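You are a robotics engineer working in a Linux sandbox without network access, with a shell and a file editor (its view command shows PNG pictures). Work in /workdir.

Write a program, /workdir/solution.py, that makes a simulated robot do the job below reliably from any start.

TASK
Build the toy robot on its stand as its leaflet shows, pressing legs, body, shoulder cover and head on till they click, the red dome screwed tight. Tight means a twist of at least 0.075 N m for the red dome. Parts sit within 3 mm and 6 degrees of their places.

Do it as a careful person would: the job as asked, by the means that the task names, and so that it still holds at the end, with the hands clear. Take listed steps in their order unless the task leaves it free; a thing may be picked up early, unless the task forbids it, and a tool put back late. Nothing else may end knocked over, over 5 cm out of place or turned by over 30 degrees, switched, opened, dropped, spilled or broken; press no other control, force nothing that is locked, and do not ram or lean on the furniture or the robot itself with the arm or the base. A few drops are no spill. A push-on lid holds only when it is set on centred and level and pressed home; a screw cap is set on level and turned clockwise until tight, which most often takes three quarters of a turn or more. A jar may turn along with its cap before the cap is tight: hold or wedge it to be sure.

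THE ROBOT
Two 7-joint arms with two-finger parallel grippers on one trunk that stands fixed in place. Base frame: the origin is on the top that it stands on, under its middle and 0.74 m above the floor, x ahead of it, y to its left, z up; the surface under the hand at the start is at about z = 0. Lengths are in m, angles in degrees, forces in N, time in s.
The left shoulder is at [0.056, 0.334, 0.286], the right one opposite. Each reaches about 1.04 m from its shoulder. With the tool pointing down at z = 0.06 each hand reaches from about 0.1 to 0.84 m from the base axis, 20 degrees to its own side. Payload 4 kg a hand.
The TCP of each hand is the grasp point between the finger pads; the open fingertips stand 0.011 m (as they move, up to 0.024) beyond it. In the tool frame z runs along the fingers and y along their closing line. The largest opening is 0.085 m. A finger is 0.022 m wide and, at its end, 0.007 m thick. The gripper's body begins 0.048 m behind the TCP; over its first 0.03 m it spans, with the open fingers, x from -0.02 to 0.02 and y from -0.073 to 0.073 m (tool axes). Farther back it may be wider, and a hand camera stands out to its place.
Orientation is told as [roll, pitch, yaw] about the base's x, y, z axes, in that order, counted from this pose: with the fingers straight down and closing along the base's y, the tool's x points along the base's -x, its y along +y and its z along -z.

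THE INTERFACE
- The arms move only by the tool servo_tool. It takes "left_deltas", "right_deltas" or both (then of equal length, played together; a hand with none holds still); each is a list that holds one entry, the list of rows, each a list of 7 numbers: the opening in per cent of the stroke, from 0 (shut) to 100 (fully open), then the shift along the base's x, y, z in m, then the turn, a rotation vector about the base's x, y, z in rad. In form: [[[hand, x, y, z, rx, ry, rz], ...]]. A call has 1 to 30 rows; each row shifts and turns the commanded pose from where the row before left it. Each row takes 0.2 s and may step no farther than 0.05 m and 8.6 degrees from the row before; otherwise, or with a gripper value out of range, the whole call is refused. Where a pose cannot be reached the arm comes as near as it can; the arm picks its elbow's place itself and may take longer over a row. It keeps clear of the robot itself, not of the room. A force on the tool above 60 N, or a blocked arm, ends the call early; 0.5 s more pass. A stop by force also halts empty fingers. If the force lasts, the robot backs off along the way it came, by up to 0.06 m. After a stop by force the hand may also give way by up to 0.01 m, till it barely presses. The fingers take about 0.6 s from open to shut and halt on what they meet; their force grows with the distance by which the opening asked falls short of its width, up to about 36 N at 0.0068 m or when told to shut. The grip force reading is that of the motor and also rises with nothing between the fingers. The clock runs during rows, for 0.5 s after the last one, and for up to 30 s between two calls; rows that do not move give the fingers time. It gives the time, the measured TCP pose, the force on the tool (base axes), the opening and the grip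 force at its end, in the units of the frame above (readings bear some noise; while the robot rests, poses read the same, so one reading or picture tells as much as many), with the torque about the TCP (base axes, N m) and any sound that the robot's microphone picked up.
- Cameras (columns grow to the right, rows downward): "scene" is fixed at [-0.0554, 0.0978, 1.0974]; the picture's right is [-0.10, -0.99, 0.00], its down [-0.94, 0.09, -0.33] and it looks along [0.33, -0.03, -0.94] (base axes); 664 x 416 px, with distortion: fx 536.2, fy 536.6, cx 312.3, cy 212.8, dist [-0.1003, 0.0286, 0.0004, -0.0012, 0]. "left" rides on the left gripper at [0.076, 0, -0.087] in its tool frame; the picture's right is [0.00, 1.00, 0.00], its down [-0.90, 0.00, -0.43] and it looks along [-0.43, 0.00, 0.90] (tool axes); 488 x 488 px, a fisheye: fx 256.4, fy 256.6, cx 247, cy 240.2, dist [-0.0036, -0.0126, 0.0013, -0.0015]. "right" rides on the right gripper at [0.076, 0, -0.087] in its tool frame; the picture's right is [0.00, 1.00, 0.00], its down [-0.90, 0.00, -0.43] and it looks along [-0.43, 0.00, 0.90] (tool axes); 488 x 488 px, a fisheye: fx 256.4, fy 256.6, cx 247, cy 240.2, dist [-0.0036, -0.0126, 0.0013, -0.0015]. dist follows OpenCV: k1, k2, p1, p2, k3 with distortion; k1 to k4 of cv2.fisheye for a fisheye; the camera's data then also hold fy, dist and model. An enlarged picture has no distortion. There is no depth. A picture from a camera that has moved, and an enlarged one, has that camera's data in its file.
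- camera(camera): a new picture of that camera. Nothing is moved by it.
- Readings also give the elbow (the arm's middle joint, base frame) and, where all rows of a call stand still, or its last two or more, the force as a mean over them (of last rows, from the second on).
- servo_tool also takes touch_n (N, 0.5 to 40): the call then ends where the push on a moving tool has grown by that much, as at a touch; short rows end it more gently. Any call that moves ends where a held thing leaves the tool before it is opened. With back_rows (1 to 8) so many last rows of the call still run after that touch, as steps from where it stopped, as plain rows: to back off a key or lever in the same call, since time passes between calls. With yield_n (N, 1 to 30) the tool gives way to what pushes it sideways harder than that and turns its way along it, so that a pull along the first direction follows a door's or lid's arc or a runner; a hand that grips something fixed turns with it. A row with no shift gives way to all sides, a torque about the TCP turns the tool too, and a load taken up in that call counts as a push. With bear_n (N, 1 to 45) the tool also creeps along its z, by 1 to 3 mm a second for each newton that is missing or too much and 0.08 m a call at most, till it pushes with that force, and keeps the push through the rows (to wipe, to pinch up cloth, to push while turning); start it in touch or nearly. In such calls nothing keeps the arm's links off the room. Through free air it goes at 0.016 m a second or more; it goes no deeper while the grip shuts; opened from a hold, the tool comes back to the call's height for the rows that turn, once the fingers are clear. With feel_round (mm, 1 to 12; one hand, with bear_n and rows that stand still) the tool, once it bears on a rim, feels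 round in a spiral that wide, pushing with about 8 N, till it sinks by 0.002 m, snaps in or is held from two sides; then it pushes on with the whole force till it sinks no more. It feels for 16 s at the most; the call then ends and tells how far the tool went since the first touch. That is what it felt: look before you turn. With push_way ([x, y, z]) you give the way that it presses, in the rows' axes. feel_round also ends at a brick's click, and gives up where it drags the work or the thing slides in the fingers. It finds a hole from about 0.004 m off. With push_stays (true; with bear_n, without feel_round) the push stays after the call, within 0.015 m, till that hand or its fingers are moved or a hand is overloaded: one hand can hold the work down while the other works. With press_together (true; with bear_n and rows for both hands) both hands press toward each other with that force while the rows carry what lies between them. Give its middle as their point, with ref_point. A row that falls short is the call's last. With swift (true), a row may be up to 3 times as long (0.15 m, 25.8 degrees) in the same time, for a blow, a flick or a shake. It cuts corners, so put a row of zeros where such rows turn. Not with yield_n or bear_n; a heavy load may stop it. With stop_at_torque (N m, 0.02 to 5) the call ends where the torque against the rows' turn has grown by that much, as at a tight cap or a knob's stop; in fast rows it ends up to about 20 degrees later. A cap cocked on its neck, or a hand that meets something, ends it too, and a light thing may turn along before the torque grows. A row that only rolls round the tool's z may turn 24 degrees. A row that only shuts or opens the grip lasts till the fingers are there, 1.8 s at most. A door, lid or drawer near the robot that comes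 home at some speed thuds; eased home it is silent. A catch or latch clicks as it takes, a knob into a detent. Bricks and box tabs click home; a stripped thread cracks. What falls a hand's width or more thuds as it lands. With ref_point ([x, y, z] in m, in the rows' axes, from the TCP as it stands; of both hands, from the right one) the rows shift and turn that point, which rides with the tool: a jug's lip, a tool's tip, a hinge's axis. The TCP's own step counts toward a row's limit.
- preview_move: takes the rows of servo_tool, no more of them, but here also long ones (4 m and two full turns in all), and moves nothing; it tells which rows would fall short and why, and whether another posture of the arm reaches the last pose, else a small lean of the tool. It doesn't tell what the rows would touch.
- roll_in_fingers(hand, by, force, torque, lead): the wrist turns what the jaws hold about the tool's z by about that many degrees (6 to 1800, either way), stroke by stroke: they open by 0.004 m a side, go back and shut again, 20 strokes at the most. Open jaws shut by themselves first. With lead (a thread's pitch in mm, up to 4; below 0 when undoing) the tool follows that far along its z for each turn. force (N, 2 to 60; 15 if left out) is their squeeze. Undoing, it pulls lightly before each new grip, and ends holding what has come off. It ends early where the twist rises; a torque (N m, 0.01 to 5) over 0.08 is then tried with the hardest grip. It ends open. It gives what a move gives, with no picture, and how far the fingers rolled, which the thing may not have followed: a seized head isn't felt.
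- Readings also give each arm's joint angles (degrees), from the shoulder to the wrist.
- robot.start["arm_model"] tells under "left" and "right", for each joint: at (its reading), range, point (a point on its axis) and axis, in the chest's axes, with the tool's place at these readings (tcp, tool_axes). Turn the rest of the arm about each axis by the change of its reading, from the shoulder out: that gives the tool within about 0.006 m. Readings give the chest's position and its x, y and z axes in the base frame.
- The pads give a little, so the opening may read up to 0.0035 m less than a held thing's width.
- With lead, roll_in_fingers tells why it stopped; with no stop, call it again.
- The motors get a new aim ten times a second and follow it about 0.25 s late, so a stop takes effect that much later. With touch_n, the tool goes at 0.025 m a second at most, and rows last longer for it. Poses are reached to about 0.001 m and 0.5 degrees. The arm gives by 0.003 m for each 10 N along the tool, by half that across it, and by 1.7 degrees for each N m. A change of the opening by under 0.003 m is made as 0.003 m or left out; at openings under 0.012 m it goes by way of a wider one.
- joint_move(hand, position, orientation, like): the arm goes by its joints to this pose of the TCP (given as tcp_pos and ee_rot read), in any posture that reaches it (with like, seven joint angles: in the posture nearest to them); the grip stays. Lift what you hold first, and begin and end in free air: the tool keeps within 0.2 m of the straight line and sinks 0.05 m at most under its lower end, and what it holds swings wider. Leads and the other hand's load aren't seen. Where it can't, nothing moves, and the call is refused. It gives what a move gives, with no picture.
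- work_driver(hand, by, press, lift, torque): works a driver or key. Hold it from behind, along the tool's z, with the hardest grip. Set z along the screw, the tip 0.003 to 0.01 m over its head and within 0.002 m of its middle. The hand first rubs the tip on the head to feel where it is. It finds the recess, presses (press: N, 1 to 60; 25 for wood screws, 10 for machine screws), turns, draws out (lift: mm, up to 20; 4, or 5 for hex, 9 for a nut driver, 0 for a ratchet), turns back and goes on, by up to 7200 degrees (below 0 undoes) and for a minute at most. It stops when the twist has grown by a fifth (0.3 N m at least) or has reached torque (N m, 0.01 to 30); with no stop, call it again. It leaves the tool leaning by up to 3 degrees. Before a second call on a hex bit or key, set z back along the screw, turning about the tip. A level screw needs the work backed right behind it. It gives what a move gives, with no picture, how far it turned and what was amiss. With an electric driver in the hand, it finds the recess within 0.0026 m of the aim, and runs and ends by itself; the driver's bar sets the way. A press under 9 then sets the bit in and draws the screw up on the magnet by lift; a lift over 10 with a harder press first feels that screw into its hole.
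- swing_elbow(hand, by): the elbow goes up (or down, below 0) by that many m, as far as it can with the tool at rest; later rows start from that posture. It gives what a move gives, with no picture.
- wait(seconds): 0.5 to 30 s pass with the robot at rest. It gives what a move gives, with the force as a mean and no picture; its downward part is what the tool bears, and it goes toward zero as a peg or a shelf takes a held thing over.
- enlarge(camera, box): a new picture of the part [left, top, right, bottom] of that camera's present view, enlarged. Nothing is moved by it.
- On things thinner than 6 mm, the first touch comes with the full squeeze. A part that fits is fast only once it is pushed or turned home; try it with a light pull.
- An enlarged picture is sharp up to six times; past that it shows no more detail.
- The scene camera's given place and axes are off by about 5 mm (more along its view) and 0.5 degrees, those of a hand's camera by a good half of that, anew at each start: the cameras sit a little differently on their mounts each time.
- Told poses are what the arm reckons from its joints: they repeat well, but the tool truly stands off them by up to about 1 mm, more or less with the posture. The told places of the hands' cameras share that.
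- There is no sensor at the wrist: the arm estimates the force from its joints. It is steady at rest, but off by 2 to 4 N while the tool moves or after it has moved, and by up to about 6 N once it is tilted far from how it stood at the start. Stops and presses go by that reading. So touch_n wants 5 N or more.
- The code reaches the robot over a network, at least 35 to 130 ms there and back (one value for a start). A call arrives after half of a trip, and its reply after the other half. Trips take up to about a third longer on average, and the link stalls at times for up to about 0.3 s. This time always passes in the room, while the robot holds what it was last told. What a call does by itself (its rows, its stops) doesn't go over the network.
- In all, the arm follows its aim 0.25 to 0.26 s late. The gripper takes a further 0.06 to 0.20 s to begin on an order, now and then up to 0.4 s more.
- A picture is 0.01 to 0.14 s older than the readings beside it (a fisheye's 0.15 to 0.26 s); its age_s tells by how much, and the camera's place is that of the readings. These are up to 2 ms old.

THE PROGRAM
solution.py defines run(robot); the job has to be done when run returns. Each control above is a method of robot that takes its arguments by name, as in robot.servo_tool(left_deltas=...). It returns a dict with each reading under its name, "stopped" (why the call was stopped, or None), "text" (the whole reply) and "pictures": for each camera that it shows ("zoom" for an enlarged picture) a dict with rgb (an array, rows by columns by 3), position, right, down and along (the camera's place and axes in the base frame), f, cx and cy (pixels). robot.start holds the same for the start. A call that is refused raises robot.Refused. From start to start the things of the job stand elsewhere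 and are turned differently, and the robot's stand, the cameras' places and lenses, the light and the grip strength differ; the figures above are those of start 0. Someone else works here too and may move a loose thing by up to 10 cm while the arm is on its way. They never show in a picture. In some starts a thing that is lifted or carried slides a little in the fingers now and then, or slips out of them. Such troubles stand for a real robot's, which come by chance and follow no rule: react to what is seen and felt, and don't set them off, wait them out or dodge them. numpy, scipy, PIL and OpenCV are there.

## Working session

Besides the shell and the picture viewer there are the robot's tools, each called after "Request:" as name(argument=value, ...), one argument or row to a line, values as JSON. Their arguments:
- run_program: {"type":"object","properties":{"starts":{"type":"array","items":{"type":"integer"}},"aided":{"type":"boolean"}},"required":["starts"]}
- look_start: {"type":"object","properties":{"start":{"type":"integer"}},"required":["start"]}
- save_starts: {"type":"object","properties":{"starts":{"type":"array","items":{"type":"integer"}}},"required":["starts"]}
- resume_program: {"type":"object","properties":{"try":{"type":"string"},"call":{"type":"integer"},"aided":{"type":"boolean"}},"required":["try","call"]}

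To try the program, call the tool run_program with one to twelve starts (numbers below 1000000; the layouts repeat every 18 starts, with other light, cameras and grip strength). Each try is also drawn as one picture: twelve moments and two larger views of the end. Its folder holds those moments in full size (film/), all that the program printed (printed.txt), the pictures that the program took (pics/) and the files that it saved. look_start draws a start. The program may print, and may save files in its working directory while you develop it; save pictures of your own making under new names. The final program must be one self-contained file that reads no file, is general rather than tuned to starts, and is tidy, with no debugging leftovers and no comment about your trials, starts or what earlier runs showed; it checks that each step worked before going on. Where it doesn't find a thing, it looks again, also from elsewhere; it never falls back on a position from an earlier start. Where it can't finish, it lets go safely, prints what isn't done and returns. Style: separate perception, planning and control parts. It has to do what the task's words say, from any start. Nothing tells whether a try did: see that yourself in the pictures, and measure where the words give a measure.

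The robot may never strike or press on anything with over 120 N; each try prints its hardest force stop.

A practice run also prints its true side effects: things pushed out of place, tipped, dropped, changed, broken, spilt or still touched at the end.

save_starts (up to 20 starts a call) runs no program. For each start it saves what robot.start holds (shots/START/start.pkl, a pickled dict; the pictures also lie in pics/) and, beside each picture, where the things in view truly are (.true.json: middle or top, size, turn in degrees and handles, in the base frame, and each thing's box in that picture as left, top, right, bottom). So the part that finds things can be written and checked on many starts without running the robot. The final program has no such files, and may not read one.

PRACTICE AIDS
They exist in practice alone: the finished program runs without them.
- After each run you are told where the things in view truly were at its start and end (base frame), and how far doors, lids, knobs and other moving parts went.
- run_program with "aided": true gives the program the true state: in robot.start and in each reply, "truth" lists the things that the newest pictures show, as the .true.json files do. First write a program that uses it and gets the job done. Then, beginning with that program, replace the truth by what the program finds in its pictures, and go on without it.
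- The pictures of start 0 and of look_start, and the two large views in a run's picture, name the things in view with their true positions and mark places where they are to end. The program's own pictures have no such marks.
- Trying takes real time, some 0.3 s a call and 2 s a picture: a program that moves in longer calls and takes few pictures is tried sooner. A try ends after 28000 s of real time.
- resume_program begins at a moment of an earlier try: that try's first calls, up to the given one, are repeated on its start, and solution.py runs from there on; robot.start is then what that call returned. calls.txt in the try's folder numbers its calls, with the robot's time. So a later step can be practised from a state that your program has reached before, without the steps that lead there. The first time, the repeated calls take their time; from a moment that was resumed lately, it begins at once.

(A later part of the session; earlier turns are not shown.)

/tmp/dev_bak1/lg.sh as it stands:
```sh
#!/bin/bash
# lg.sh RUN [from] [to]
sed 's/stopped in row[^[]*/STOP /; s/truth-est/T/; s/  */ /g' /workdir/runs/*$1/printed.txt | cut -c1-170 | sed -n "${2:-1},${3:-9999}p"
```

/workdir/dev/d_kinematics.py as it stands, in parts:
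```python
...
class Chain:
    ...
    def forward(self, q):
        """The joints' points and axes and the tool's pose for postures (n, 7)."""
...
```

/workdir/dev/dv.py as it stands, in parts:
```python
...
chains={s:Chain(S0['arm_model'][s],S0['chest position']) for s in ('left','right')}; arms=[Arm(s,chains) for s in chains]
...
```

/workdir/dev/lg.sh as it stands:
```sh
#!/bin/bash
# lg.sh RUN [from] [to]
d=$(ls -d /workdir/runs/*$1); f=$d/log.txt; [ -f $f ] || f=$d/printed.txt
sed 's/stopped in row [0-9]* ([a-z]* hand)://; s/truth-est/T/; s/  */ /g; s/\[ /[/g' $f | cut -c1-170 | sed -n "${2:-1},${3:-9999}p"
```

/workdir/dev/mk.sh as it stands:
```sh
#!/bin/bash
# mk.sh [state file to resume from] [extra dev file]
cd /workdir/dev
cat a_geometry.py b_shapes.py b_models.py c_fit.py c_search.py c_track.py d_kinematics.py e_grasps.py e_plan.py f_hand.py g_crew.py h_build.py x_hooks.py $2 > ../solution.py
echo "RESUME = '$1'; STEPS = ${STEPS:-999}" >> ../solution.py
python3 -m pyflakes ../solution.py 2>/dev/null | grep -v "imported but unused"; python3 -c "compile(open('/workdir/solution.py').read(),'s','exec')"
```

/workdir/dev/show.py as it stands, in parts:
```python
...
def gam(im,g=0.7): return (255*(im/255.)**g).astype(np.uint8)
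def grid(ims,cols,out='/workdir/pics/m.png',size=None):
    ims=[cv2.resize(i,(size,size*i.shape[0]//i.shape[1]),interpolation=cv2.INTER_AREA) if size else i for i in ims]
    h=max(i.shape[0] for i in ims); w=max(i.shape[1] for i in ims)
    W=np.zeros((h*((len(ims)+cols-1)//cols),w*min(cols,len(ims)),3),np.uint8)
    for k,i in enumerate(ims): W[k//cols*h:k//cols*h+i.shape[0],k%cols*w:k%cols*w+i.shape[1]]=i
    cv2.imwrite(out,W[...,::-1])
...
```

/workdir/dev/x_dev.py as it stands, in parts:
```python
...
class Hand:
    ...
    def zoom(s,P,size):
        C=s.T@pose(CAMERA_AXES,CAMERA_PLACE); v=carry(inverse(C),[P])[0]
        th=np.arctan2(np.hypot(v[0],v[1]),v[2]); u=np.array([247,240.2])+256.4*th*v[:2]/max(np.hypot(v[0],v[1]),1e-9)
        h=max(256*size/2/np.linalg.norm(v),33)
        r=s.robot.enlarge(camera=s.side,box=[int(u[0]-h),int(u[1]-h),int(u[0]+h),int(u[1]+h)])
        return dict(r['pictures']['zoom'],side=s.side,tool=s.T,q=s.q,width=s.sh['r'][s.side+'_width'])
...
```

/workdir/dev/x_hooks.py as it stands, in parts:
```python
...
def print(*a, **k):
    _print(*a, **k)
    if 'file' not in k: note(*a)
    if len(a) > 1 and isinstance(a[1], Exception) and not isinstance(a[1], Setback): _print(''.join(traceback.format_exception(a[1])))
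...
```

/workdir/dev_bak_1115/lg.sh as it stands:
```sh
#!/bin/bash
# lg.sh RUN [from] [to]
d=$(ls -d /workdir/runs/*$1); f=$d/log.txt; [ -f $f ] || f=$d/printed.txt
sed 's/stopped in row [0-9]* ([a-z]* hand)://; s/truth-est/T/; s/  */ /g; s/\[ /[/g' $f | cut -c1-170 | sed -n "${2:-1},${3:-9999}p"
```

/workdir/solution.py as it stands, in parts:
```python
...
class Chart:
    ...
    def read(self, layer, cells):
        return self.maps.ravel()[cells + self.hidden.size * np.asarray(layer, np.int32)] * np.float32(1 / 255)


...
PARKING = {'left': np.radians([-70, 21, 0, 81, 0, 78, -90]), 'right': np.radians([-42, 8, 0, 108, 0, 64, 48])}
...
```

Request:
run_program(
  starts=[219,220,221,222,223,224,225,226,227],
)

```text
start 219: the program ran to its end; ended at 2544 s after 1666 calls; force stops 0; side effects: none; picture: runs/043_start219/film.png
truly, at the start (base frame, m): robot stand middle [0.231, 0.547, 0.009], turned -19.0 degrees; robot foot middle [0.246, 0.667, 0.021], turned 4.0 degrees; robot foot middle [0.195, 0.811, 0.018], turned -66.0 degrees; robot hip block middle [0.406, 0.668, 0.023], turned 75.0 degrees; green battery middle [0.464, 0.838, 0.025], turned -10.0 degrees; green battery middle [0.187, 0.742, 0.025], turned -101.0 degrees; robot chest panel middle [0.166, 0.887, 0.009], turned 28.0 degrees; robot arm middle [0.343, 0.258, 0.02], turned 99.0 degrees; robot arm middle [0.435, 0.434, 0.017], turned -126.0 degrees; robot collar middle [0.465, 0.178, 0.005], turned -98.0 degrees; robot antenna middle [0.41, 0.375, 0.037], turned -90.0 degrees; robot antenna middle [0.375, 0.305, 0.037], turned -90.0 degrees; robot leg middle [0.301, 0.797, 0.02], turned 23.0 degrees; robot leg middle [0.367, 0.753, 0.02], turned 53.0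 degrees; robot body middle [0.459, 0.932, 0.033], turned 41.0 degrees; robot shoulder cover middle [0.246, 0.413, 0.03], turned -136.0 degrees
truly, at the end (base frame, m): robot stand middle [0.231, 0.547, 0.009], turned -19.0 degrees; robot foot middle [0.254, 0.538, 0.024], turned -19.0 degrees; robot foot middle [0.207, 0.555, 0.024], turned -19.0 degrees; robot hip block middle [0.233, 0.555, 0.09], turned -18.0 degrees; green battery middle [0.219, 0.567, 0.145], turned 46.0 degrees; green battery middle [0.253, 0.556, 0.145], turned -105.0 degrees; robot chest panel middle [0.223, 0.522, 0.129], turned -18.0 degrees; robot arm middle [0.285, 0.538, 0.117], turned -18.0 degrees; robot arm middle [0.182, 0.571, 0.117], turned 162.0 degrees; robot collar middle [0.233, 0.555, 0.181], turned -33.0 degrees; robot antenna middle [0.212, 0.562, 0.24], turned 104.0 degrees; robot antenna middle [0.253, 0.549, 0.24], turned -103.0 degrees; robot leg middle [0.257, 0.546, 0.056], turned 71.0 degrees; robot leg middle [0.209, 0.562, 0.056], turned -19.0 degrees; robot body middle [0.232, 0.552, 0.129], turned -18.0 degrees; robot shoulder cover middle [0.233, 0.555, 0.177], turned -18.0 degrees

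start 220: the program ran to its end; ended at 2516 s after 1706 calls; force stops 0; side effects: none; picture: runs/043_start220/film.png
truly, at the start (base frame, m): robot stand middle [0.253, 0.053, 0.009], turned -107.0 degrees; robot foot middle [0.265, 0.192, 0.021], turned -135.0 degrees; robot foot middle [0.19, 0.258, 0.017], turned 44.0 degrees; robot hip block middle [0.417, 0.152, 0.021], turned -143.0 degrees; green battery middle [0.457, 0.307, 0.025], turned -47.0 degrees; green battery middle [0.31, 0.262, 0.034], turned -1.0 degrees; robot chest panel middle [0.168, 0.458, 0.009], turned 112.0 degrees; robot arm middle [0.204, -0.191, 0.017], turned -46.0 degrees; robot arm middle [0.44, -0.3, 0.017], turned -75.0 degrees; robot collar middle [0.435, -0.207, 0.014], turned 146.0 degrees; robot antenna middle [0.41, -0.125, 0.037], turned -90.0 degrees; robot antenna middle [0.375, -0.195, 0.037], turned -90.0 degrees; robot leg middle [0.407, 0.221, 0.02], turned 117.0 degrees; robot leg middle [0.288, 0.316, 0.02], turned -169.0 degrees; robot body middle [0.371, 0.318, 0.037], turned -9.0 degrees; robot shoulder cover middle [0.153, -0.109, 0.021], turned -66.0 degrees
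truly, at the end (base frame, m): robot stand middle [0.253, 0.053, 0.009], turned -107.0 degrees; robot foot middle [0.246, 0.029, 0.024], turned -106.0 degrees; robot foot middle [0.261, 0.078, 0.024], turned -107.0 degrees; robot hip block middle [0.262, 0.051, 0.09], turned -107.0 degrees; green battery middle [0.264, 0.032, 0.145], turned -75.0 degrees; green battery middle [0.274, 0.066, 0.145], turned 40.0 degrees; robot chest panel middle [0.228, 0.061, 0.129], turned -107.0 degrees; robot arm middle [0.246, -0.001, 0.117], turned -107.0 degrees; robot arm middle [0.277, 0.103, 0.117], turned 73.0 degrees; robot collar middle [0.262, 0.051, 0.181], turned 58.0 degrees; robot antenna middle [0.255, 0.031, 0.24], turned -122.0 degrees; robot antenna middle [0.268, 0.071, 0.24], turned 94.0 degrees; robot leg middle [0.254, 0.027, 0.056], turned -17.0 degrees; robot leg middle [0.269, 0.075, 0.056], turned -17.0 degrees; robot body middle [0.259, 0.052, 0.129], turned -107.0 degrees; robot shoulder cover middle [0.262, 0.051, 0.177], turned -107.0 degrees
Setback: the arm slipped out of the fingers

start 221: the program ran to its end; ended at 2989 s after 2063 calls; force stops 0; side effects: none; picture: runs/043_start221/film.png
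truly, at the start (base frame, m): robot stand middle [0.221, 0.546, 0.009], turned 50.0 degrees; robot foot middle [0.142, 0.704, 0.012], turned -9.0 degrees; robot foot middle [0.216, 0.769, 0.021], turned 141.0 degrees; robot hip block middle [0.41, 0.657, 0.022], turned -120.0 degrees; green battery middle [0.275, 0.793, 0.034], turned 154.0 degrees; green battery middle [0.356, 0.694, 0.034], turned 100.0 degrees; robot chest panel middle [0.185, 0.847, 0.009], turned 6.0 degrees; robot arm middle [0.413, 0.197, 0.02], turned -59.0 degrees; robot arm middle [0.401, 0.482, 0.016], turned -20.0 degrees; robot collar middle [0.384, 0.444, 0.011], turned 166.0 degrees; robot antenna middle [0.41, 0.375, 0.037], turned -90.0 degrees; robot antenna middle [0.375, 0.305, 0.037], turned -90.0 degrees; robot leg middle [0.32, 0.667, 0.02], turned -107.0 degrees; robot leg middle [0.406, 0.948, 0.014], turned 48.0 degrees; robot body middle [0.446, 0.847, 0.033], turned 153.0 degrees; robot shoulder cover middle [0.296, 0.396, 0.03], turned -2.0 degrees
truly, at the end (base frame, m): robot stand middle [0.221, 0.546, 0.009], turned 50.0 degrees; robot foot middle [0.205, 0.527, 0.024], turned 50.0 degrees; robot foot middle [0.237, 0.565, 0.024], turned 50.0 degrees; robot hip block middle [0.214, 0.551, 0.09], turned -130.0 degrees; green battery middle [0.22, 0.569, 0.145], turned 151.0 degrees; green battery middle [0.197, 0.542, 0.145], turned -60.0 degrees; robot chest panel middle [0.24, 0.528, 0.129], turned 50.0 degrees; robot arm middle [0.179, 0.51, 0.117], turned -130.0 degrees; robot arm middle [0.249, 0.592, 0.117], turned 50.0 degrees; robot collar middle [0.214, 0.55, 0.181], turned 3.0 degrees; robot antenna middle [0.228, 0.567, 0.24], turned -18.0 degrees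; robot antenna middle [0.2, 0.534, 0.24], turned 95.0 degrees; robot leg middle [0.198, 0.532, 0.056], turned 50.0 degrees; robot leg middle [0.231, 0.57, 0.056], turned 138.0 degrees; robot body middle [0.216, 0.549, 0.129], turned 50.0 degrees; robot shoulder cover middle [0.214, 0.551, 0.177], turned 50.0 degrees
Setback: the leg slipped out of the fingers
Setback: the hip slipped out of the fingers
Setback: the body slipped out of the fingers
Setback: the arm does not go in
Setback: the arm cannot be put anywhere
Setback: the arm cannot be put anywhere
Setback: the arm cannot be put anywhere
Setback: the arm slid in the fingers
Setback: the arm slid in the fingers
Setback: the head slid in the fingers

start 222: the program ran to its end; ended at 2788 s after 1694 calls; force stops 0; side effects: none; picture: runs/043_start222/film.png
truly, at the start (base frame, m): robot stand middle [0.213, 0.104, 0.009], turned 158.0 degrees; robot foot middle [0.151, 0.232, 0.021], turned 32.0 degrees; robot foot middle [0.187, 0.304, 0.021], turned -89.0 degrees; robot hip block middle [0.348, 0.31, 0.023], turned -17.0 degrees; green battery middle [0.254, 0.368, 0.034], turned -40.0 degrees; green battery middle [0.252, 0.236, 0.034], turned 145.0 degrees; robot chest panel middle [0.21, 0.457, 0.019], turned 82.0 degrees; robot arm middle [0.26, -0.262, 0.018], turned -127.0 degrees; robot arm middle [0.373, -0.145, 0.018], turned -48.0 degrees; robot collar middle [0.148, -0.125, 0.01], turned 166.0 degrees; robot antenna middle [0.36, -0.075, 0.037], turned -90.0 degrees; robot antenna middle [0.325, -0.145, 0.037], turned -90.0 degrees; robot leg middle [0.34, 0.238, 0.02], turned 139.0 degrees; robot leg middle [0.213, 0.349, 0.02], turned -51.0 degrees; robot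 body middle [0.356, 0.421, 0.037], turned -32.0 degrees; robot shoulder cover middle [0.178, -0.041, 0.03], turned -67.0 degrees
truly, at the end (base frame, m): robot stand middle [0.213, 0.104, 0.009], turned 158.0 degrees; robot foot middle [0.237, 0.094, 0.024], turned 158.0 degrees; robot foot middle [0.191, 0.114, 0.024], turned 158.0 degrees; robot hip block middle [0.211, 0.097, 0.09], turned -22.0 degrees; green battery middle [0.225, 0.084, 0.145], turned 111.0 degrees; green battery middle [0.192, 0.096, 0.145], turned 120.0 degrees; robot chest panel middle [0.223, 0.129, 0.129], turned 158.0 degrees; robot arm middle [0.16, 0.117, 0.117], turned 161.0 degrees; robot arm middle [0.261, 0.077, 0.117], turned -19.0 degrees; robot collar middle [0.21, 0.098, 0.181], turned 142.0 degrees; robot antenna middle [0.19, 0.106, 0.24], turned 150.0 degrees; robot antenna middle [0.23, 0.089, 0.24], turned -53.0 degrees; robot leg middle [0.234, 0.087, 0.056], turned -22.0 degrees; robot leg middle [0.188, 0.106, 0.056], turned -112.0 degrees; robot body middle [0.212, 0.1, 0.129], turned 158.0 degrees; robot shoulder cover middle [0.211, 0.097, 0.177], turned 158.0 degrees
Setback: the hip slid in the fingers
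Setback: the body slipped out of the fingers
Setback: the head slid in the fingers

start 223: the program ran to its end; ended at 3350 s after 2088 calls; force stops 0; side effects: none; picture: runs/043_start223/film.png
truly, at the start (base frame, m): robot stand middle [0.235, 0.5, 0.009], turned -90.0 degrees; robot foot middle [0.2, 0.645, 0.021], turned -90.0 degrees; robot foot middle [0.2, 0.705, 0.021], turned -90.0 degrees; robot hip block middle [0.365, 0.651, 0.023], turned -6.0 degrees; green battery middle [0.203, 0.769, 0.034], turned -162.0 degrees; green battery middle [0.32, 0.781, 0.034], turned -23.0 degrees; robot chest panel middle [0.126, 0.774, 0.009], turned -40.0 degrees; robot arm middle [0.308, 0.308, 0.023], turned -6.0 degrees; robot arm middle [0.374, 0.251, 0.02], turned -167.0 degrees; robot collar middle [0.331, 0.391, 0.012], turned 13.0 degrees; robot antenna middle [0.36, 0.325, 0.037], turned -90.0 degrees; robot antenna middle [0.325, 0.255, 0.037], turned -90.0 degrees; robot leg middle [0.293, 0.6, 0.021], turned 71.0 degrees; robot leg middle [0.362, 0.727, 0.02], turned -36.0 degrees; robot body middle [0.359, 0.878, 0.035], turned -21.0 degrees; robot shoulder cover middle [0.184, 0.364, 0.03], turned 29.0 degrees
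truly, at the end (base frame, m): robot stand middle [0.235, 0.5, 0.009], turned -90.0 degrees; robot foot middle [0.235, 0.525, 0.024], turned -91.0 degrees; robot foot middle [0.235, 0.475, 0.024], turned -90.0 degrees; robot hip block middle [0.242, 0.5, 0.09], turned 89.0 degrees; green battery middle [0.249, 0.483, 0.145], turned -153.0 degrees; green battery middle [0.249, 0.518, 0.145], turned -18.0 degrees; robot chest panel middle [0.208, 0.5, 0.129], turned -91.0 degrees; robot arm middle [0.242, 0.446, 0.117], turned -89.0 degrees; robot arm middle [0.243, 0.554, 0.117], turned 90.0 degrees; robot collar middle [0.243, 0.499, 0.181], turned 44.0 degrees; robot antenna middle [0.243, 0.521, 0.24], turned -48.0 degrees; robot antenna middle [0.242, 0.479, 0.24], turned -139.0 degrees; robot leg middle [0.243, 0.525, 0.056], turned -180.0 degrees; robot leg middle [0.243, 0.475, 0.056], turned 90.0 degrees; robot body middle [0.239, 0.5, 0.129], turned -91.0 degrees; robot shoulder cover middle [0.242, 0.5, 0.177], turned -91.0 degrees
Setback: the body cannot be put anywhere
Setback: the body cannot be put anywhere
Setback: the body cannot be put anywhere
Setback: the body cannot be put anywhere
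Setback: the body slid in the fingers
Setback: the body slid in the fingers
Setback: the body does not go in
Setback: there is no way to the cover
Setback: there is no way to the cover
Setback: there is no way to the cover
Setback: there is no way to the cover
Setback: there is no way to the cover
Setback: the cover is no longer where it was
Setback: the cover slid in the fingers
Setback: the arm slipped out of the fingers

start 224: the program ran to its end; ended at 2787 s after 1767 calls; force stops 0; side effects: none; picture: runs/043_start224/film.png
truly, at the start (base frame, m): robot stand middle [0.287, 0.49, 0.009], turned 11.0 degrees; robot foot middle [0.065, 0.651, 0.012], turned -44.0 degrees; robot foot middle [0.163, 0.711, 0.021], turned -46.0 degrees; robot hip block middle [0.396, 0.648, 0.022], turned 45.0 degrees; green battery middle [0.402, 0.812, 0.025], turned -29.0 degrees; green battery middle [0.36, 0.72, 0.034], turned -161.0 degrees; robot chest panel middle [0.119, 0.841, 0.009], turned -84.0 degrees; robot arm middle [0.321, 0.185, 0.02], turned 148.0 degrees; robot arm middle [0.264, 0.222, 0.02], turned -82.0 degrees; robot collar middle [0.389, 0.258, 0.014], turned -137.0 degrees; robot antenna middle [0.36, 0.326, 0.037], turned -89.0 degrees; robot antenna middle [0.327, 0.255, 0.037], turned -89.0 degrees; robot leg middle [0.31, 0.602, 0.014], turned -90.0 degrees; robot leg middle [0.264, 0.735, 0.02], turned 40.0 degrees; robot body middle [0.331, 0.846, 0.037], turned 120.0 degrees; robot shoulder cover middle [0.139, 0.501, 0.021], turned -110.0 degrees
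truly, at the end (base frame, m): robot stand middle [0.287, 0.49, 0.009], turned 11.0 degrees; robot foot middle [0.262, 0.484, 0.024], turned 11.0 degrees; robot foot middle [0.311, 0.494, 0.024], turned 11.0 degrees; robot hip block middle [0.286, 0.497, 0.09], turned -168.0 degrees; green battery middle [0.268, 0.5, 0.145], turned 106.0 degrees; green battery middle [0.302, 0.508, 0.145], turned 31.0 degrees; robot chest panel middle [0.294, 0.463, 0.129], turned 12.0 degrees; robot arm middle [0.233, 0.485, 0.117], turned -168.0 degrees; robot arm middle [0.339, 0.508, 0.117], turned 12.0 degrees; robot collar middle [0.286, 0.496, 0.181], turned 26.0 degrees; robot antenna middle [0.265, 0.493, 0.24], turned 11.0 degrees; robot antenna middle [0.306, 0.501, 0.24], turned -2.0 degrees; robot leg middle [0.31, 0.502, 0.056], turned 11.0 degrees; robot leg middle [0.261, 0.492, 0.056], turned 101.0 degrees; robot body middle [0.287, 0.494, 0.129], turned 12.0 degrees; robot shoulder cover middle [0.286, 0.497, 0.177], turned 12.0 degrees
Setback: the antenna is no longer where it was

start 225: the program ran to its end; ended at 2589 s after 1592 calls; force stops 0; side effects: none; picture: runs/043_start225/film.png
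truly, at the start (base frame, m): robot stand middle [0.271, 0.066, 0.009], turned -84.0 degrees; robot foot middle [0.187, 0.196, 0.017], turned -97.0 degrees; robot foot middle [0.25, 0.255, 0.021], turned -90.0 degrees; robot hip block middle [0.455, 0.192, 0.021], turned 146.0 degrees; green battery middle [0.194, 0.246, 0.025], turned 18.0 degrees; green battery middle [0.385, 0.149, 0.025], turned 179.0 degrees; robot chest panel middle [0.222, 0.328, 0.018], turned -168.0 degrees; robot arm middle [0.364, -0.27, 0.02], turned 169.0 degrees; robot arm middle [0.298, -0.271, 0.02], turned 146.0 degrees; robot collar middle [0.201, -0.234, 0.011], turned -178.0 degrees; robot antenna middle [0.41, -0.125, 0.037], turned -90.0 degrees; robot antenna middle [0.375, -0.195, 0.037], turned -90.0 degrees; robot leg middle [0.433, 0.343, 0.02], turned 26.0 degrees; robot leg middle [0.457, 0.279, 0.011], turned -113.0 degrees; robot body middle [0.367, 0.434, 0.034], turned -27.0 degrees; robot shoulder cover middle [0.236, -0.102, 0.03], turned -8.0 degrees
truly, at the end (base frame, m): robot stand middle [0.271, 0.066, 0.009], turned -84.0 degrees; robot foot middle [0.273, 0.041, 0.024], turned -85.0 degrees; robot foot middle [0.269, 0.091, 0.024], turned -85.0 degrees; robot hip block middle [0.279, 0.067, 0.09], turned -83.0 degrees; green battery middle [0.288, 0.05, 0.145], turned -179.0 degrees; green battery middle [0.284, 0.085, 0.145], turned 150.0 degrees; robot chest panel middle [0.244, 0.062, 0.129], turned -83.0 degrees; robot arm middle [0.286, 0.012, 0.117], turned -80.0 degrees; robot arm middle [0.272, 0.12, 0.117], turned 97.0 degrees; robot antenna middle [0.281, 0.046, 0.24], turned 87.0 degrees; robot antenna middle [0.276, 0.088, 0.24], turned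 40.0 degrees; robot leg middle [0.281, 0.042, 0.056], turned -86.0 degrees; robot leg middle [0.276, 0.092, 0.056], turned 5.0 degrees; robot body middle [0.276, 0.066, 0.129], turned -83.0 degrees; robot shoulder cover middle [0.279, 0.067, 0.177], turned -83.0 degrees; robot head middle [0.279, 0.067, 0.21], turned -84.0 degrees
Setback: the arm slipped out of the fingers
Setback: the arm slid in the fingers

start 226: the program ran to its end; ended at 4658 s after 3203 calls; force stops 0; side effects: none; picture: runs/043_start226/film.png
truly, at the start (base frame, m): robot stand middle [0.292, 0.04, 0.009], turned -96.0 degrees; robot foot middle [0.201, 0.149, 0.017], turned 79.0 degrees; robot foot middle [0.214, 0.26, 0.021], turned 118.0 degrees; robot hip block middle [0.363, 0.237, 0.023], turned -101.0 degrees; green battery middle [0.319, 0.316, 0.034], turned 67.0 degrees; green battery middle [0.469, 0.389, 0.007], turned 86.0 degrees; robot chest panel middle [0.172, 0.364, 0.009], turned 128.0 degrees; robot arm middle [0.295, -0.194, 0.02], turned 43.0 degrees; robot arm middle [0.382, -0.321, 0.018], turned 25.0 degrees; robot collar middle [0.449, -0.216, 0.012], turned -20.0 degrees; robot antenna middle [0.414, -0.126, 0.037], turned -90.0 degrees; robot antenna middle [0.379, -0.197, 0.037], turned -90.0 degrees; robot leg middle [0.31, 0.215, 0.02], turned -5.0 degrees; robot leg middle [0.448, 0.233, 0.011], turned 18.0 degrees; robot body middle [0.393, 0.345, 0.044], turned -93.0 degrees; robot shoulder cover middle [0.165, -0.085, 0.021], turned 129.0 degrees
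truly, at the end (base frame, m): robot stand middle [0.292, 0.04, 0.009], turned -96.0 degrees; robot foot middle [0.29, 0.015, 0.024], turned -96.0 degrees; robot foot middle [0.295, 0.065, 0.024], turned -96.0 degrees; robot hip block middle [0.301, 0.04, 0.09], turned 84.0 degrees; green battery middle [0.309, 0.056, 0.145], turned -77.0 degrees; green battery middle [0.306, 0.022, 0.145], turned -76.0 degrees; robot chest panel middle [0.266, 0.043, 0.129], turned -96.0 degrees; robot arm middle [0.295, -0.014, 0.117], turned -96.0 degrees; robot arm middle [0.306, 0.094, 0.117], turned 85.0 degrees; robot collar middle [0.301, 0.04, 0.181], turned 8.0 degrees; robot antenna middle [0.299, 0.019, 0.24], turned -158.0 degrees; robot antenna middle [0.303, 0.061, 0.24], turned 57.0 degrees; robot leg middle [0.303, 0.064, 0.056], turned -5.0 degrees; robot leg middle [0.297, 0.014, 0.056], turned -5.0 degrees; robot body middle [0.298, 0.04, 0.129], turned -96.0 degrees; robot shoulder cover middle [0.301, 0.04, 0.177], turned -96.0 degrees
Setback: the leg slid in the fingers
Setback: the hip slipped out of the fingers
Setback: the battery slipped out of the fingers
Setback: the battery slid in the fingers
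Setback: the fingers did not get a proper hold of the battery
Setback: the battery slipped out of the fingers
Setback: the panel does not go in
Setback: something lies where the panel was to go
Setback: the panel slipped out of the fingers
Setback: the panel does not go in
Setback: the panel slid in the fingers
Setback: the panel is stuck
Setback: the cover slid in the fingers
Setback: the arm slipped out of the fingers
Setback: the arm slipped out of the fingers

start 227: the program ran to its end; ended at 2739 s after 1827 calls; force stops 0; side effects: none; picture: runs/043_start227/film.png
truly, at the start (base frame, m): robot stand middle [0.329, 0.543, 0.009], turned 12.0 degrees; robot foot middle [0.259, 0.655, 0.019], turned -126.0 degrees; robot foot middle [0.189, 0.759, 0.017], turned 73.0 degrees; robot hip block middle [0.458, 0.677, 0.02], turned 176.0 degrees; green battery middle [0.302, 0.758, 0.034], turned -94.0 degrees; green battery middle [0.477, 0.796, 0.007], turned -90.0 degrees; robot chest panel middle [0.161, 0.88, 0.009], turned 116.0 degrees; robot arm middle [0.342, 0.175, 0.017], turned -9.0 degrees; robot arm middle [0.387, 0.461, 0.011], turned -88.0 degrees; robot collar middle [0.214, 0.307, 0.014], turned 67.0 degrees; robot antenna middle [0.41, 0.375, 0.037], turned -90.0 degrees; robot antenna middle [0.375, 0.305, 0.037], turned -90.0 degrees; robot leg middle [0.345, 0.643, 0.011], turned -84.0 degrees; robot leg middle [0.267, 0.816, 0.02], turned 20.0 degrees; robot body middle [0.429, 0.934, 0.033], turned 40.0 degrees; robot shoulder cover middle [0.25, 0.385, 0.03], turned -90.0 degrees
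truly, at the end (base frame, m): robot stand middle [0.329, 0.543, 0.009], turned 12.0 degrees; robot foot middle [0.354, 0.548, 0.024], turned 12.0 degrees; robot foot middle [0.304, 0.539, 0.024], turned 11.0 degrees; robot hip block middle [0.327, 0.552, 0.09], turned 12.0 degrees; green battery middle [0.309, 0.555, 0.145], turned -126.0 degrees; green battery middle [0.343, 0.563, 0.145], turned 96.0 degrees; robot chest panel middle [0.335, 0.518, 0.129], turned 12.0 degrees; robot arm middle [0.38, 0.563, 0.117], turned 12.0 degrees; robot arm middle [0.275, 0.54, 0.117], turned -168.0 degrees; robot collar middle [0.328, 0.552, 0.181], turned -175.0 degrees; robot antenna middle [0.348, 0.556, 0.24], turned 17.0 degrees; robot antenna middle [0.306, 0.548, 0.24], turned 130.0 degrees; robot leg middle [0.303, 0.547, 0.056], turned -169.0 degrees; robot leg middle [0.352, 0.556, 0.056], turned 101.0 degrees; robot body middle [0.328, 0.549, 0.129], turned 12.0 degrees; robot shoulder cover middle [0.327, 0.552, 0.177], turned 12.0 degrees
Setback: the foot slipped out of the fingers
```

```bash
cd /workdir; ls runs/043_start219 runs/043_start219/film; ls runs/043_start219/pics | tail -4; tail -5 runs/043_start219/calls.txt | cut -c1-200; grep -n "roll_in" runs/043_start219/calls.txt | cut -c1-260
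```

```text
runs/043_start219:
calls.txt
film
film.png
pics
printed.txt
solution.py

runs/043_start219/film:
00_0s.png
01_67s.png
02_165s.png
03_236s.png
04_366s.png
05_570s.png
06_888s.png
07_1150s.png
08_1429s.png
09_1671s.png
10_2059s.png
11_2544s.png
989_zoom.json
989_zoom.png
992_zoom.json
992_zoom.png
1660 2527.9 s joint_move
1661 2528.9 s wait
1662 2529.0 s enlarge
1663 2531.4 s joint_move
1664 2544.1 s joint_move
1446:1446 2137.3 s roll_in_fingers
1450:1450 2179.5 s roll_in_fingers
1454:1454 2193.1 s roll_in_fingers
```

```bash
cd /workdir/dev; cat > ends.py <<'EOF'
"""ends.py RUNPREFIX : montage of the last zoom picture and the last film frame of each try"""
import sys,glob,cv2,numpy as np,re,os
ims=[]
for d in sorted(glob.glob(f'/workdir/runs/{sys.argv[1]}_*')):
    f=cv2.imread(sorted(glob.glob(d+'/film/*.png'))[-1])
    zs=sorted(glob.glob(d+'/pics/*zoom.png'),key=lambda p:int(os.path.basename(p).split('_')[0]))
    z=cv2.imread(zs[-1]); h=300
    im=np.hstack([cv2.resize(f,(int(f.shape[1]*h/f.shape[0]),h),interpolation=cv2.INTER_AREA)[:,90:390],cv2.resize(z,(h,h),interpolation=cv2.INTER_AREA)])
    cv2.putText(im,d.split('start')[-1],(4,20),0,0.7,(0,255,255),2); ims.append(im)
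while len(ims)%3: ims.append(0*ims[0])
cv2.imwrite('/workdir/pics/m.png',np.vstack([np.hstack(ims[k:k+3]) for k in range(0,len(ims),3)]))
print(f.shape,len(zs),zs[-1])
EOF
python3 ends.py 043
```

```text
(400, 640, 3) 449 /workdir/runs/043_start227/pics/1892_zoom.png
```

View /workdir/pics/m.png

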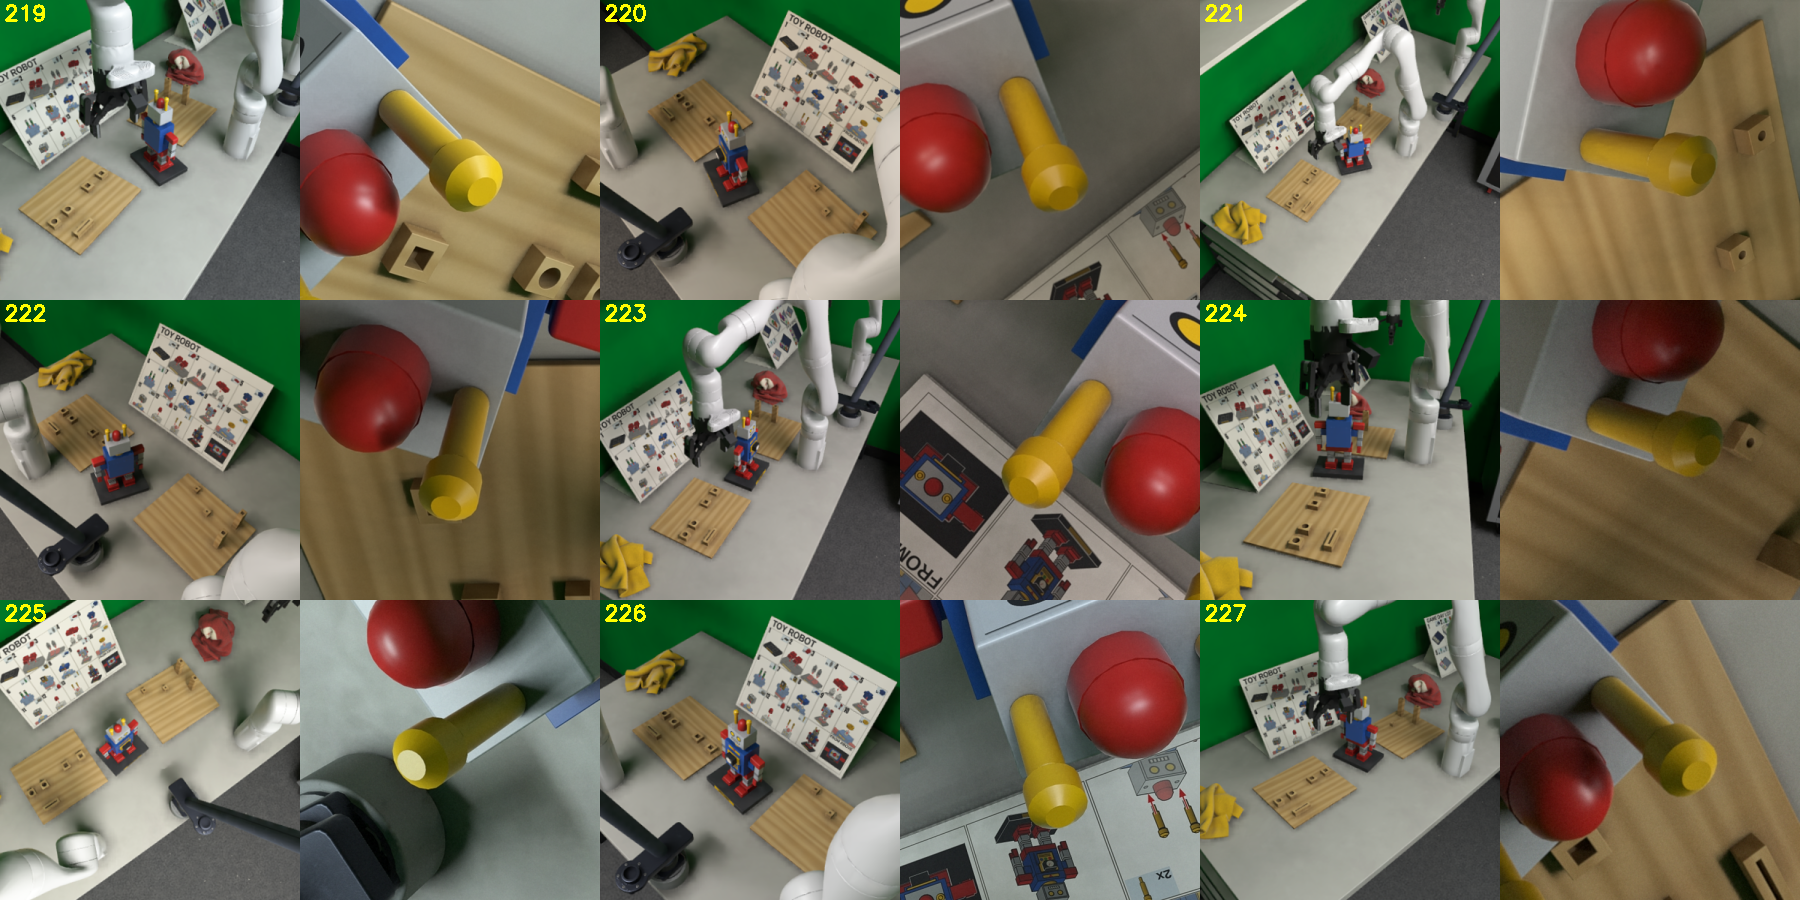

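```bash
cd /workdir; cp solution.py final_v1.py; grep -n -i "refus" runs/043_start223/calls.txt | head; head -3 runs/043_start223/calls.txt; cd dev; cat > /tmp/p.py <<'EOF'
exec(open('/workdir/dev/dv.py').read().split("if __na"+"me__")[0])
for s in PARKING: print(s, chains[s].forward(PARKING[s][None])[2][0].round(2))
EOF
python3 /tmp/p.py; sed -n 150,261p d_kinematics.py; ./mk.sh
```

```text
1 2.2 s joint_move
2 3.9 s joint_move
3 5.0 s wait
left [[-0.94  0.34  0.    0.22]
 [ 0.34  0.94  0.    0.76]
 [ 0.    0.   -1.    0.3 ]
 [ 0.    0.    0.    1.  ]]
right [[ 0.99  0.1  -0.    0.31]
 [ 0.1  -0.99  0.   -0.56]
 [-0.   -0.   -1.    0.26]
 [ 0.    0.    0.    1.  ]]

    def boxes(self, q):
        """The arm in this posture as an obstacle for the other arm, with the gap that the robot keeps between them."""
        points, _, tool = self.forward(q[None])
        links = [rod(points[0, a], points[0, b], 0.047 + ARM_GAP) for a, b, _, _ in self.LINKS]
        return Boxes.join(links + [rod(self.shoulder * (1 - EZ), self.shoulder, 0.047 + ARM_GAP),
                                   hand_boxes(STROKE).grown(ARM_GAP).at(tool[0])])

    def room(self, q, obstacles, hand=None):
        """For postures (n, 7): the least gap of the arm from the obstacles, and that of the hand if it is given."""
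        points, _, tools = self.forward(q)
        spheres = self.spheres(points)
        tall = obstacles[obstacles.highest() > min(spheres[..., 2].min(initial=1.0) - 0.1, 0.5)]
        gaps = (tall.clearance(spheres.reshape(-1, 3)).reshape(spheres.shape[:2]) - self.radii).min(-1) - 0.005
        gaps = np.minimum(gaps, (self.column.distances(spheres[:, 10:])[..., 0] - self.radii[10:]).min(-1) - 0.01)
        wrist = carry(tools, [(0, 0, -0.04), (0, 0, -0.11), (0.07, 0, -0.1), (0.05, 0, -0.15), (0, 0, -0.18)])
        fold = np.linalg.norm(wrist[:, :, None] - spheres[:, None, :9], axis=-1).min((1, 2)) - 0.115
        gaps = np.minimum(gaps, fold)
        if hand is not None:
            gaps = np.minimum(gaps, hand.at(tools).gap(Boxes.join([obstacles, self.column.grown(0.01)]), 0.04))
        return gaps


class Router:
    """Finds ways in joint space on which the arm, the hand and its load keep clear."""

    def __init__(self, chain, obstacles, hand, ends, seed=0):
        self.chain, self.obstacles, self.hand = chain, obstacles, hand
        self.ends, self.end_gaps = np.array(ends), chain.room(np.array(ends), obstacles, hand)
        self.random = np.random.default_rng(seed)

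    def clear(self, q):
        """Two and a half centimetres are kept, less only close to an end of the way that has less."""
        away = np.linalg.norm(q[:, None] - self.ends, axis=-1)
        at_ends = np.minimum(self.end_gaps, 0.015) - np.clip(self.end_gaps / 2, 0.001, 0.003)
        wanted = np.minimum((at_ends + 0.04 * away).min(1), 0.025)
        return self.chain.room(q, self.obstacles, self.hand) > wanted

    def passable(self, a, b):
        length = np.linalg.norm(b - a)
        close = np.array([0.005, 0.012, 0.025]) / max(length, 0.05)
        q = a + np.r_[np.linspace(0, 1, int(length / 0.04) + 3), close, 1 - close][:, None] * (b - a)
        return self.clear(q[::5]).all() and self.clear(q).all()

    def raised(self, q):
        """Postures near q with the tool higher up."""
        tool, found = self.chain.forward(q[None])[2][0], []
        for way in (EZ, unit(EZ - 0.5 * EX), unit(EZ - tool[:3, 2])):
            steps = [q]
            for height in np.arange(0.03, 0.25, 0.03):
                step = self.chain.follow(steps[-1], [shifted(tool, way * height)])
                if step is None:
                    break
                steps.append(step[-1])
            found += steps[2::3]
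        return [v for v in found if self.passable(q, v)][:5]

    def route(self, roundabout=False):
        """The postures to pass, from after the first end to the last; None if no way is found."""
        start, goal = self.ends
        if not roundabout and self.passable(start, goal):
            return [goal]
        firsts, lasts = [[]] + [[v] for v in self.raised(start)], [[]] + [[v] for v in self.raised(goal)]
        ways = sorted(([start] + a + b + [goal] for a in firsts for b in lasts if a or b), key=self.length)
        for way in [] if roundabout else ways:
            if all(self.passable(a, b) for a, b in zip(way[:3], way[1:])):
                return way[1:]
        return self.search([[start] + a for a in firsts], [[goal] + b for b in lasts], roundabout)

    @staticmethod
    def length(way):
        return np.abs(np.diff(way, axis=0)).max(1).sum() + 0.3 * len(way)

    def waypoints(self, count=150):
        """Easy postures with the tool high over the table and pointing nearly down."""
        places = self.chain.forward(self.ends)[2][:, :3, 3]
        low, high = (0.15, places[:, 1].min() - 0.1, 0.2), (0.45, places[:, 1].max() + 0.1, 0.45)
        R = turn(EZ, self.random.uniform(0, 360, count)) @ rot(self.random.normal(size=(count, 3)) * 0.25) @ TOOL_DOWN
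        _, q, awkward = self.chain.postures(pose(R, self.random.uniform(low, high, (count, 3))), 10.0)
        q = q[awkward < 0.6]
        return q[self.clear(q)]

    def search(self, from_start, from_goal, roundabout):
        """Grows a tree of ways from each end through easy postures until the two meet."""
        for q in sorted(self.waypoints(), key=lambda q: self.length([self.ends[0], q, self.ends[1]]))[:60]:
            links = []
            for tree in (from_start, from_goal):
                nearest = sorted(tree, key=lambda way: np.linalg.norm(way[-1] - q))[:3]
                links.append(next((way + [q] for way in nearest if self.passable(way[-1], q)), None))
                tree += links[-1:] if links[-1] else []
            if all(links):
                way = links[0] + links[1][-2::-1]
                return (way if roundabout else self.shorten(way))[1:]
        return None

    def shorten(self, way):
        k = 1
        while k < len(way) - 1:
            if self.passable(way[k - 1], way[k + 1]):
                del way[k]
            else:
                k += 1
        return way

    def pieces(self, a, b):
        """Splits a move by the joints so that the tool stays near the straight line of each piece."""
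        places = self.chain.forward(np.linspace(a, b, 21))[2][:, :3, 3]
        stray = np.linalg.norm(places - np.linspace(places[0], places[-1], 21), axis=1).max()
        if stray < 0.12 and places[:, 2].min() > places[[0, -1], 2].min() - 0.03:
            return [b]
        return self.pieces(a, (a + b) / 2) + self.pieces((a + b) / 2, b)
```

Request:
run_program(
  starts=[223,221],
  aided=true,
)

```text
start 223: the program ran to its end; ended at 2702 s after 1651 calls; force stops 0; side effects: none; picture: runs/044_start223/film.png
truly, at the start (base frame, m): robot stand middle [0.235, 0.5, 0.009], turned -90.0 degrees; robot foot middle [0.2, 0.645, 0.021], turned -90.0 degrees; robot foot middle [0.2, 0.705, 0.021], turned -90.0 degrees; robot hip block middle [0.365, 0.651, 0.023], turned -6.0 degrees; green battery middle [0.203, 0.769, 0.034], turned -162.0 degrees; green battery middle [0.32, 0.781, 0.034], turned -23.0 degrees; robot chest panel middle [0.126, 0.774, 0.009], turned -40.0 degrees; robot arm middle [0.308, 0.308, 0.023], turned -6.0 degrees; robot arm middle [0.374, 0.251, 0.02], turned -167.0 degrees; robot collar middle [0.331, 0.391, 0.012], turned 13.0 degrees; robot antenna middle [0.36, 0.325, 0.037], turned -90.0 degrees; robot antenna middle [0.325, 0.255, 0.037], turned -90.0 degrees; robot leg middle [0.293, 0.6, 0.021], turned 71.0 degrees; robot leg middle [0.362, 0.727, 0.02], turned -36.0 degrees; robot body middle [0.359, 0.878, 0.035], turned -21.0 degrees; robot shoulder cover middle [0.184, 0.364, 0.03], turned 29.0 degrees
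truly, at the end (base frame, m): robot stand middle [0.235, 0.5, 0.009], turned -90.0 degrees; robot foot middle [0.235, 0.525, 0.024], turned -90.0 degrees; robot foot middle [0.235, 0.475, 0.024], turned -90.0 degrees; robot hip block middle [0.243, 0.501, 0.09], turned 90.0 degrees; green battery middle [0.249, 0.483, 0.145], turned -153.0 degrees; green battery middle [0.25, 0.518, 0.145], turned -169.0 degrees; robot chest panel middle [0.208, 0.501, 0.129], turned -90.0 degrees; robot arm middle [0.242, 0.447, 0.117], turned -90.0 degrees; robot arm middle [0.243, 0.555, 0.117], turned 90.0 degrees; robot collar middle [0.242, 0.501, 0.181], turned -164.0 degrees; robot antenna middle [0.242, 0.478, 0.24], turned -124.0 degrees; robot antenna middle [0.243, 0.522, 0.24], turned 74.0 degrees; robot leg middle [0.243, 0.475, 0.056], turned -180.0 degrees; robot leg middle [0.243, 0.525, 0.056], turned 91.0 degrees; robot body middle [0.24, 0.501, 0.129], turned -90.0 degrees; robot shoulder cover middle [0.243, 0.501, 0.177], turned -91.0 degrees
Setback: the foot slipped out of the fingers
Setback: there is no way to the cover
Setback: there is no way to the cover
Setback: there is no way to the cover
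Setback: the antenna is no longer where it was
END cpu 220 foot(0,0,0 t0 y0) foot(0,0,0 t0 y0) leg(0,0,0 t0 y0) leg(0,0,0 t0 y1) hip(-1,0,-0 t0 y0) body(-1,0,0 t0 y0) battery(-1,-1,-0 t0) battery(-1,0,-0 t0) panel(-1,-1,0 t2 y0) cover(-1,0,-0 t0 y-1) arm(-2,-1,0 t3 y0) arm(0,-0,0 t3 y0) collar(-1,-1,-0 t0) antenna(0,-1,-0 t1) antenna(-0,0,-0 t1)

start 221: the program ran to its end; ended at 2691 s after 1829 calls; force stops 0; side effects: none; picture: runs/044_start221/film.png
truly, at the start (base frame, m): robot stand middle [0.221, 0.546, 0.009], turned 50.0 degrees; robot foot middle [0.142, 0.704, 0.012], turned -9.0 degrees; robot foot middle [0.216, 0.769, 0.021], turned 141.0 degrees; robot hip block middle [0.41, 0.657, 0.022], turned -120.0 degrees; green battery middle [0.275, 0.793, 0.034], turned 154.0 degrees; green battery middle [0.356, 0.694, 0.034], turned 100.0 degrees; robot chest panel middle [0.185, 0.847, 0.009], turned 6.0 degrees; robot arm middle [0.413, 0.197, 0.02], turned -59.0 degrees; robot arm middle [0.401, 0.482, 0.016], turned -20.0 degrees; robot collar middle [0.384, 0.444, 0.011], turned 166.0 degrees; robot antenna middle [0.41, 0.375, 0.037], turned -90.0 degrees; robot antenna middle [0.375, 0.305, 0.037], turned -90.0 degrees; robot leg middle [0.32, 0.667, 0.02], turned -107.0 degrees; robot leg middle [0.406, 0.948, 0.014], turned 48.0 degrees; robot body middle [0.446, 0.847, 0.033], turned 153.0 degrees; robot shoulder cover middle [0.296, 0.396, 0.03], turned -2.0 degrees
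truly, at the end (base frame, m): robot stand middle [0.221, 0.546, 0.009], turned 50.0 degrees; robot foot middle [0.204, 0.527, 0.024], turned 50.0 degrees; robot foot middle [0.237, 0.565, 0.024], turned 50.0 degrees; robot hip block middle [0.215, 0.552, 0.09], turned -130.0 degrees; green battery middle [0.22, 0.57, 0.145], turned 107.0 degrees; green battery middle [0.199, 0.543, 0.145], turned 77.0 degrees; robot chest panel middle [0.242, 0.53, 0.129], turned 51.0 degrees; robot arm middle [0.181, 0.51, 0.117], turned -129.0 degrees; robot arm middle [0.248, 0.594, 0.117], turned 52.0 degrees; robot collar middle [0.214, 0.552, 0.181], turned -9.0 degrees; robot antenna middle [0.229, 0.568, 0.24], turned -129.0 degrees; robot antenna middle [0.2, 0.535, 0.24], turned 117.0 degrees; robot leg middle [0.231, 0.57, 0.056], turned -40.0 degrees; robot leg middle [0.198, 0.532, 0.056], turned 139.0 degrees; robot body middle [0.217, 0.55, 0.129], turned 51.0 degrees; robot shoulder cover middle [0.215, 0.552, 0.177], turned 51.0 degrees
Setback: the leg slid in the fingers
Setback: the body slipped out of the fingers
Setback: the arm slid in the fingers
Setback: the arm cannot be put anywhere
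Setback: the arm cannot be put anywhere
Setback: the arm cannot be put anywhere
Setback: the arm slid in the fingers
END cpu 208 foot(-0,1,0 t0 y0) foot(-0,-0,0 t0 y0) leg(-0,-0,0 t0 y0) leg(-1,1,0 t0 y-1) hip(1,0,-0 t0 y0) body(0,1,0 t0 y1) battery(0,1,-0 t0) battery(1,-0,-0 t0) panel(1,0,0 t2 y1) cover(1,0,-0 t0 y1) arm(2,-0,0 t3 y1) arm(-1,2,0 t2 y2) collar(0,1,-0 t0) antenna(0,0,-0 t0) antenna(-0,1,-0 t0)
```

```bash
cd /workdir/dev; ./lg.sh 044_start223 | grep -v follow | grep -B8 -A6 "no way" | cut -c1-190 | head -70; echo ------; ./lg.sh 044_start221 | grep -v follow | grep -B8 -A8 "anywhere" | cut -c1-190 | head -60
```

```text
[742 1128s] hold panel 77 [0.65 -0.53 0.52] [0.29 1.9 0.18] share 0.99 T [0.03 0.14 -1.72] tilt 2 yaw -91.0
[750 1136s] host body 78 2 [0.73 0.28 -0.23] [0.22 -0.26 0.05] share 0.70 T [-0. 0.67 -0.35] tilt 0 yaw -90.0
[753 1139s] hold panel 79 [0. 0. 0.] [0. 0. 0.] share 0.98 T [0.07 0.08 -2.17] tilt 0 yaw -90.0
[753 1139s] host body 80 3 [0.03 0.02 0.05] [-0.02 -0.07 0. ] share 0.62 T [-0.03 0.65 -0.4 ] tilt 0 yaw -90.0
[757 1145s] probe [-0. -0.] [0.03 0.36 19.85] entry 28.0 shown 0.44
[769 1156s] seated panel 81 3 [0.78 0.05 0.09] [-0.11 -4.77 0.09] share 0.68 T [-1.29 0.48 -0.3 ] tilt 2 yaw -90.0
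[769 1156s] ===== cover cpu 90 rss 382 now 208
[779 1183s] examine cover 82 2 [0.05 0.04 1.09] [-0.11 -0.14 0.01] share 0.72 T [0.58 0.44 -1.15] tilt 0 yaw 29.0
[779 1183s] Setback: there is no way to the cover
[779 1183s] ===== cover cpu 98 rss 382 now 208
[787 1211s] examine cover 83 2 [0.15 0.12 -0.02] [0.24 0.24 -0.02] share 0.70 T [0.44 0.32 -1.13] tilt 0 yaw 29.0
[787 1211s] Setback: there is no way to the cover
[787 1211s] ===== cover cpu 103 rss 382 now 208
[796 1238s] examine cover 84 2 [0.06 -0.11 0.23] [0.13 -0.02 0.02] share 0.71 T [0.37 0.43 -1.36] tilt 0 yaw 29.0
[796 1238s] Setback: there is no way to the cover
[796 1238s] ===== cover cpu 107 rss 382 now 208
[805 1264s] examine cover 85 2 [-0.15 0.05 -0.12] [-0.34 -0.22 0.01] share 0.73 T [0.52 0.37 -1.24] tilt 0 yaw 29.0
[817 1288s] take cover 86 3 [-0.87 1.06 -0.43] [0.03 0.16 0.14] share 0.73 T [1.4 -0.69 -0.81] tilt 0 yaw 29.0 left tilt 60 w 14
[822 1296s] gripped 0.0141 0.014 [0.06 0.18 -0.31] [0.13 0.48 0.11]
[824 1297s] hold cover 87 [0.13 -0.64 0.05] [-0. -0. -0.] share 0.74 T [1.82 -0.48 -0.67] tilt 0 yaw 29.0
[828 1307s] placing body [242.75 500.25 156.42] drop 0 tilt 59
------
[1139 1561s] Setback: the arm slid in the fingers
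[1139 1561s] ===== arm cpu 126 rss 382 now 297
[1147 1574s] examine arm 129 2 [-0.99 -0.32 -0.04] [0.03 -0.04 0.37] share 0.66 T [0.38 -0.09 0.05] tilt 88 yaw 30.0
[1159 1595s] take arm 130 3 [0.39 0.57 0.24] [-0.17 -0.4 -0.04] share 0.66 T [-0.01 -0.65 -0.19] tilt 88 yaw 30.0 left tilt 43 w 20
[1164 1602s] gripped 0.02 0.02 [-0.29 -0.19 0.14] [0.11 -0.23 -0.06]
[1166 1603s] hold arm 131 [-0.54 -0. -0.42] [0. 0. -0.] share 0.37 T [-0.79 -1.02 -0.86] tilt 88 yaw 31.0
[1171 1619s] placing post board [404.19 241.35 16.98] drop 0 tilt 45
[1173 1620s] hold arm 132 [14.68 -0.02 -2.13] [-0.01 16.61 0.01] share 0.82 T [-0.47 -7.74 -15.8 ] tilt 0 yaw 90.0
[1175 1622s] Setback: the arm cannot be put anywhere
[1176 1623s] Setback: the arm cannot be put anywhere
[1177 1624s] Setback: the arm cannot be put anywhere
[1181 1632s] Setback: the arm slid in the fingers
[1181 1632s] ===== arm cpu 132 rss 382 now 297
[1188 1641s] examine arm 133 2 [-0.69 -7.24 -14.93] [-16.92 -0.15 0.19] share 0.68 T [0.73 0.45 -0.65] tilt 0 yaw 90.0
[1199 1658s] take arm 134 3 [0.11 0.44 0.22] [-0.03 0.22 -0.08] share 0.63 T [0.63 0.01 -0.87] tilt 0 yaw 90.0 left tilt 15 w 20
[1204 1665s] gripped 0.02 0.02 [-0.18 0.58 -0.77] [-0.08 0.01 -0.16]
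[1206 1666s] hold arm 135 [-0.05 -0.71 -0.01] [-0.01 0. 0. ] share 0.57 T [0.71 0.06 -0.9 ] tilt 0 yaw 90.0
[1209 1673s] placing body [252.91 600.97 73.11] drop 0 tilt 15
[1211 1674s] hold arm 136 [-0.38 0.18 -0.2 ] [0.05 -0.15 0.13] share 0.86 T [0.77 -0.32 -0.5 ] tilt 0 yaw 51.0
```

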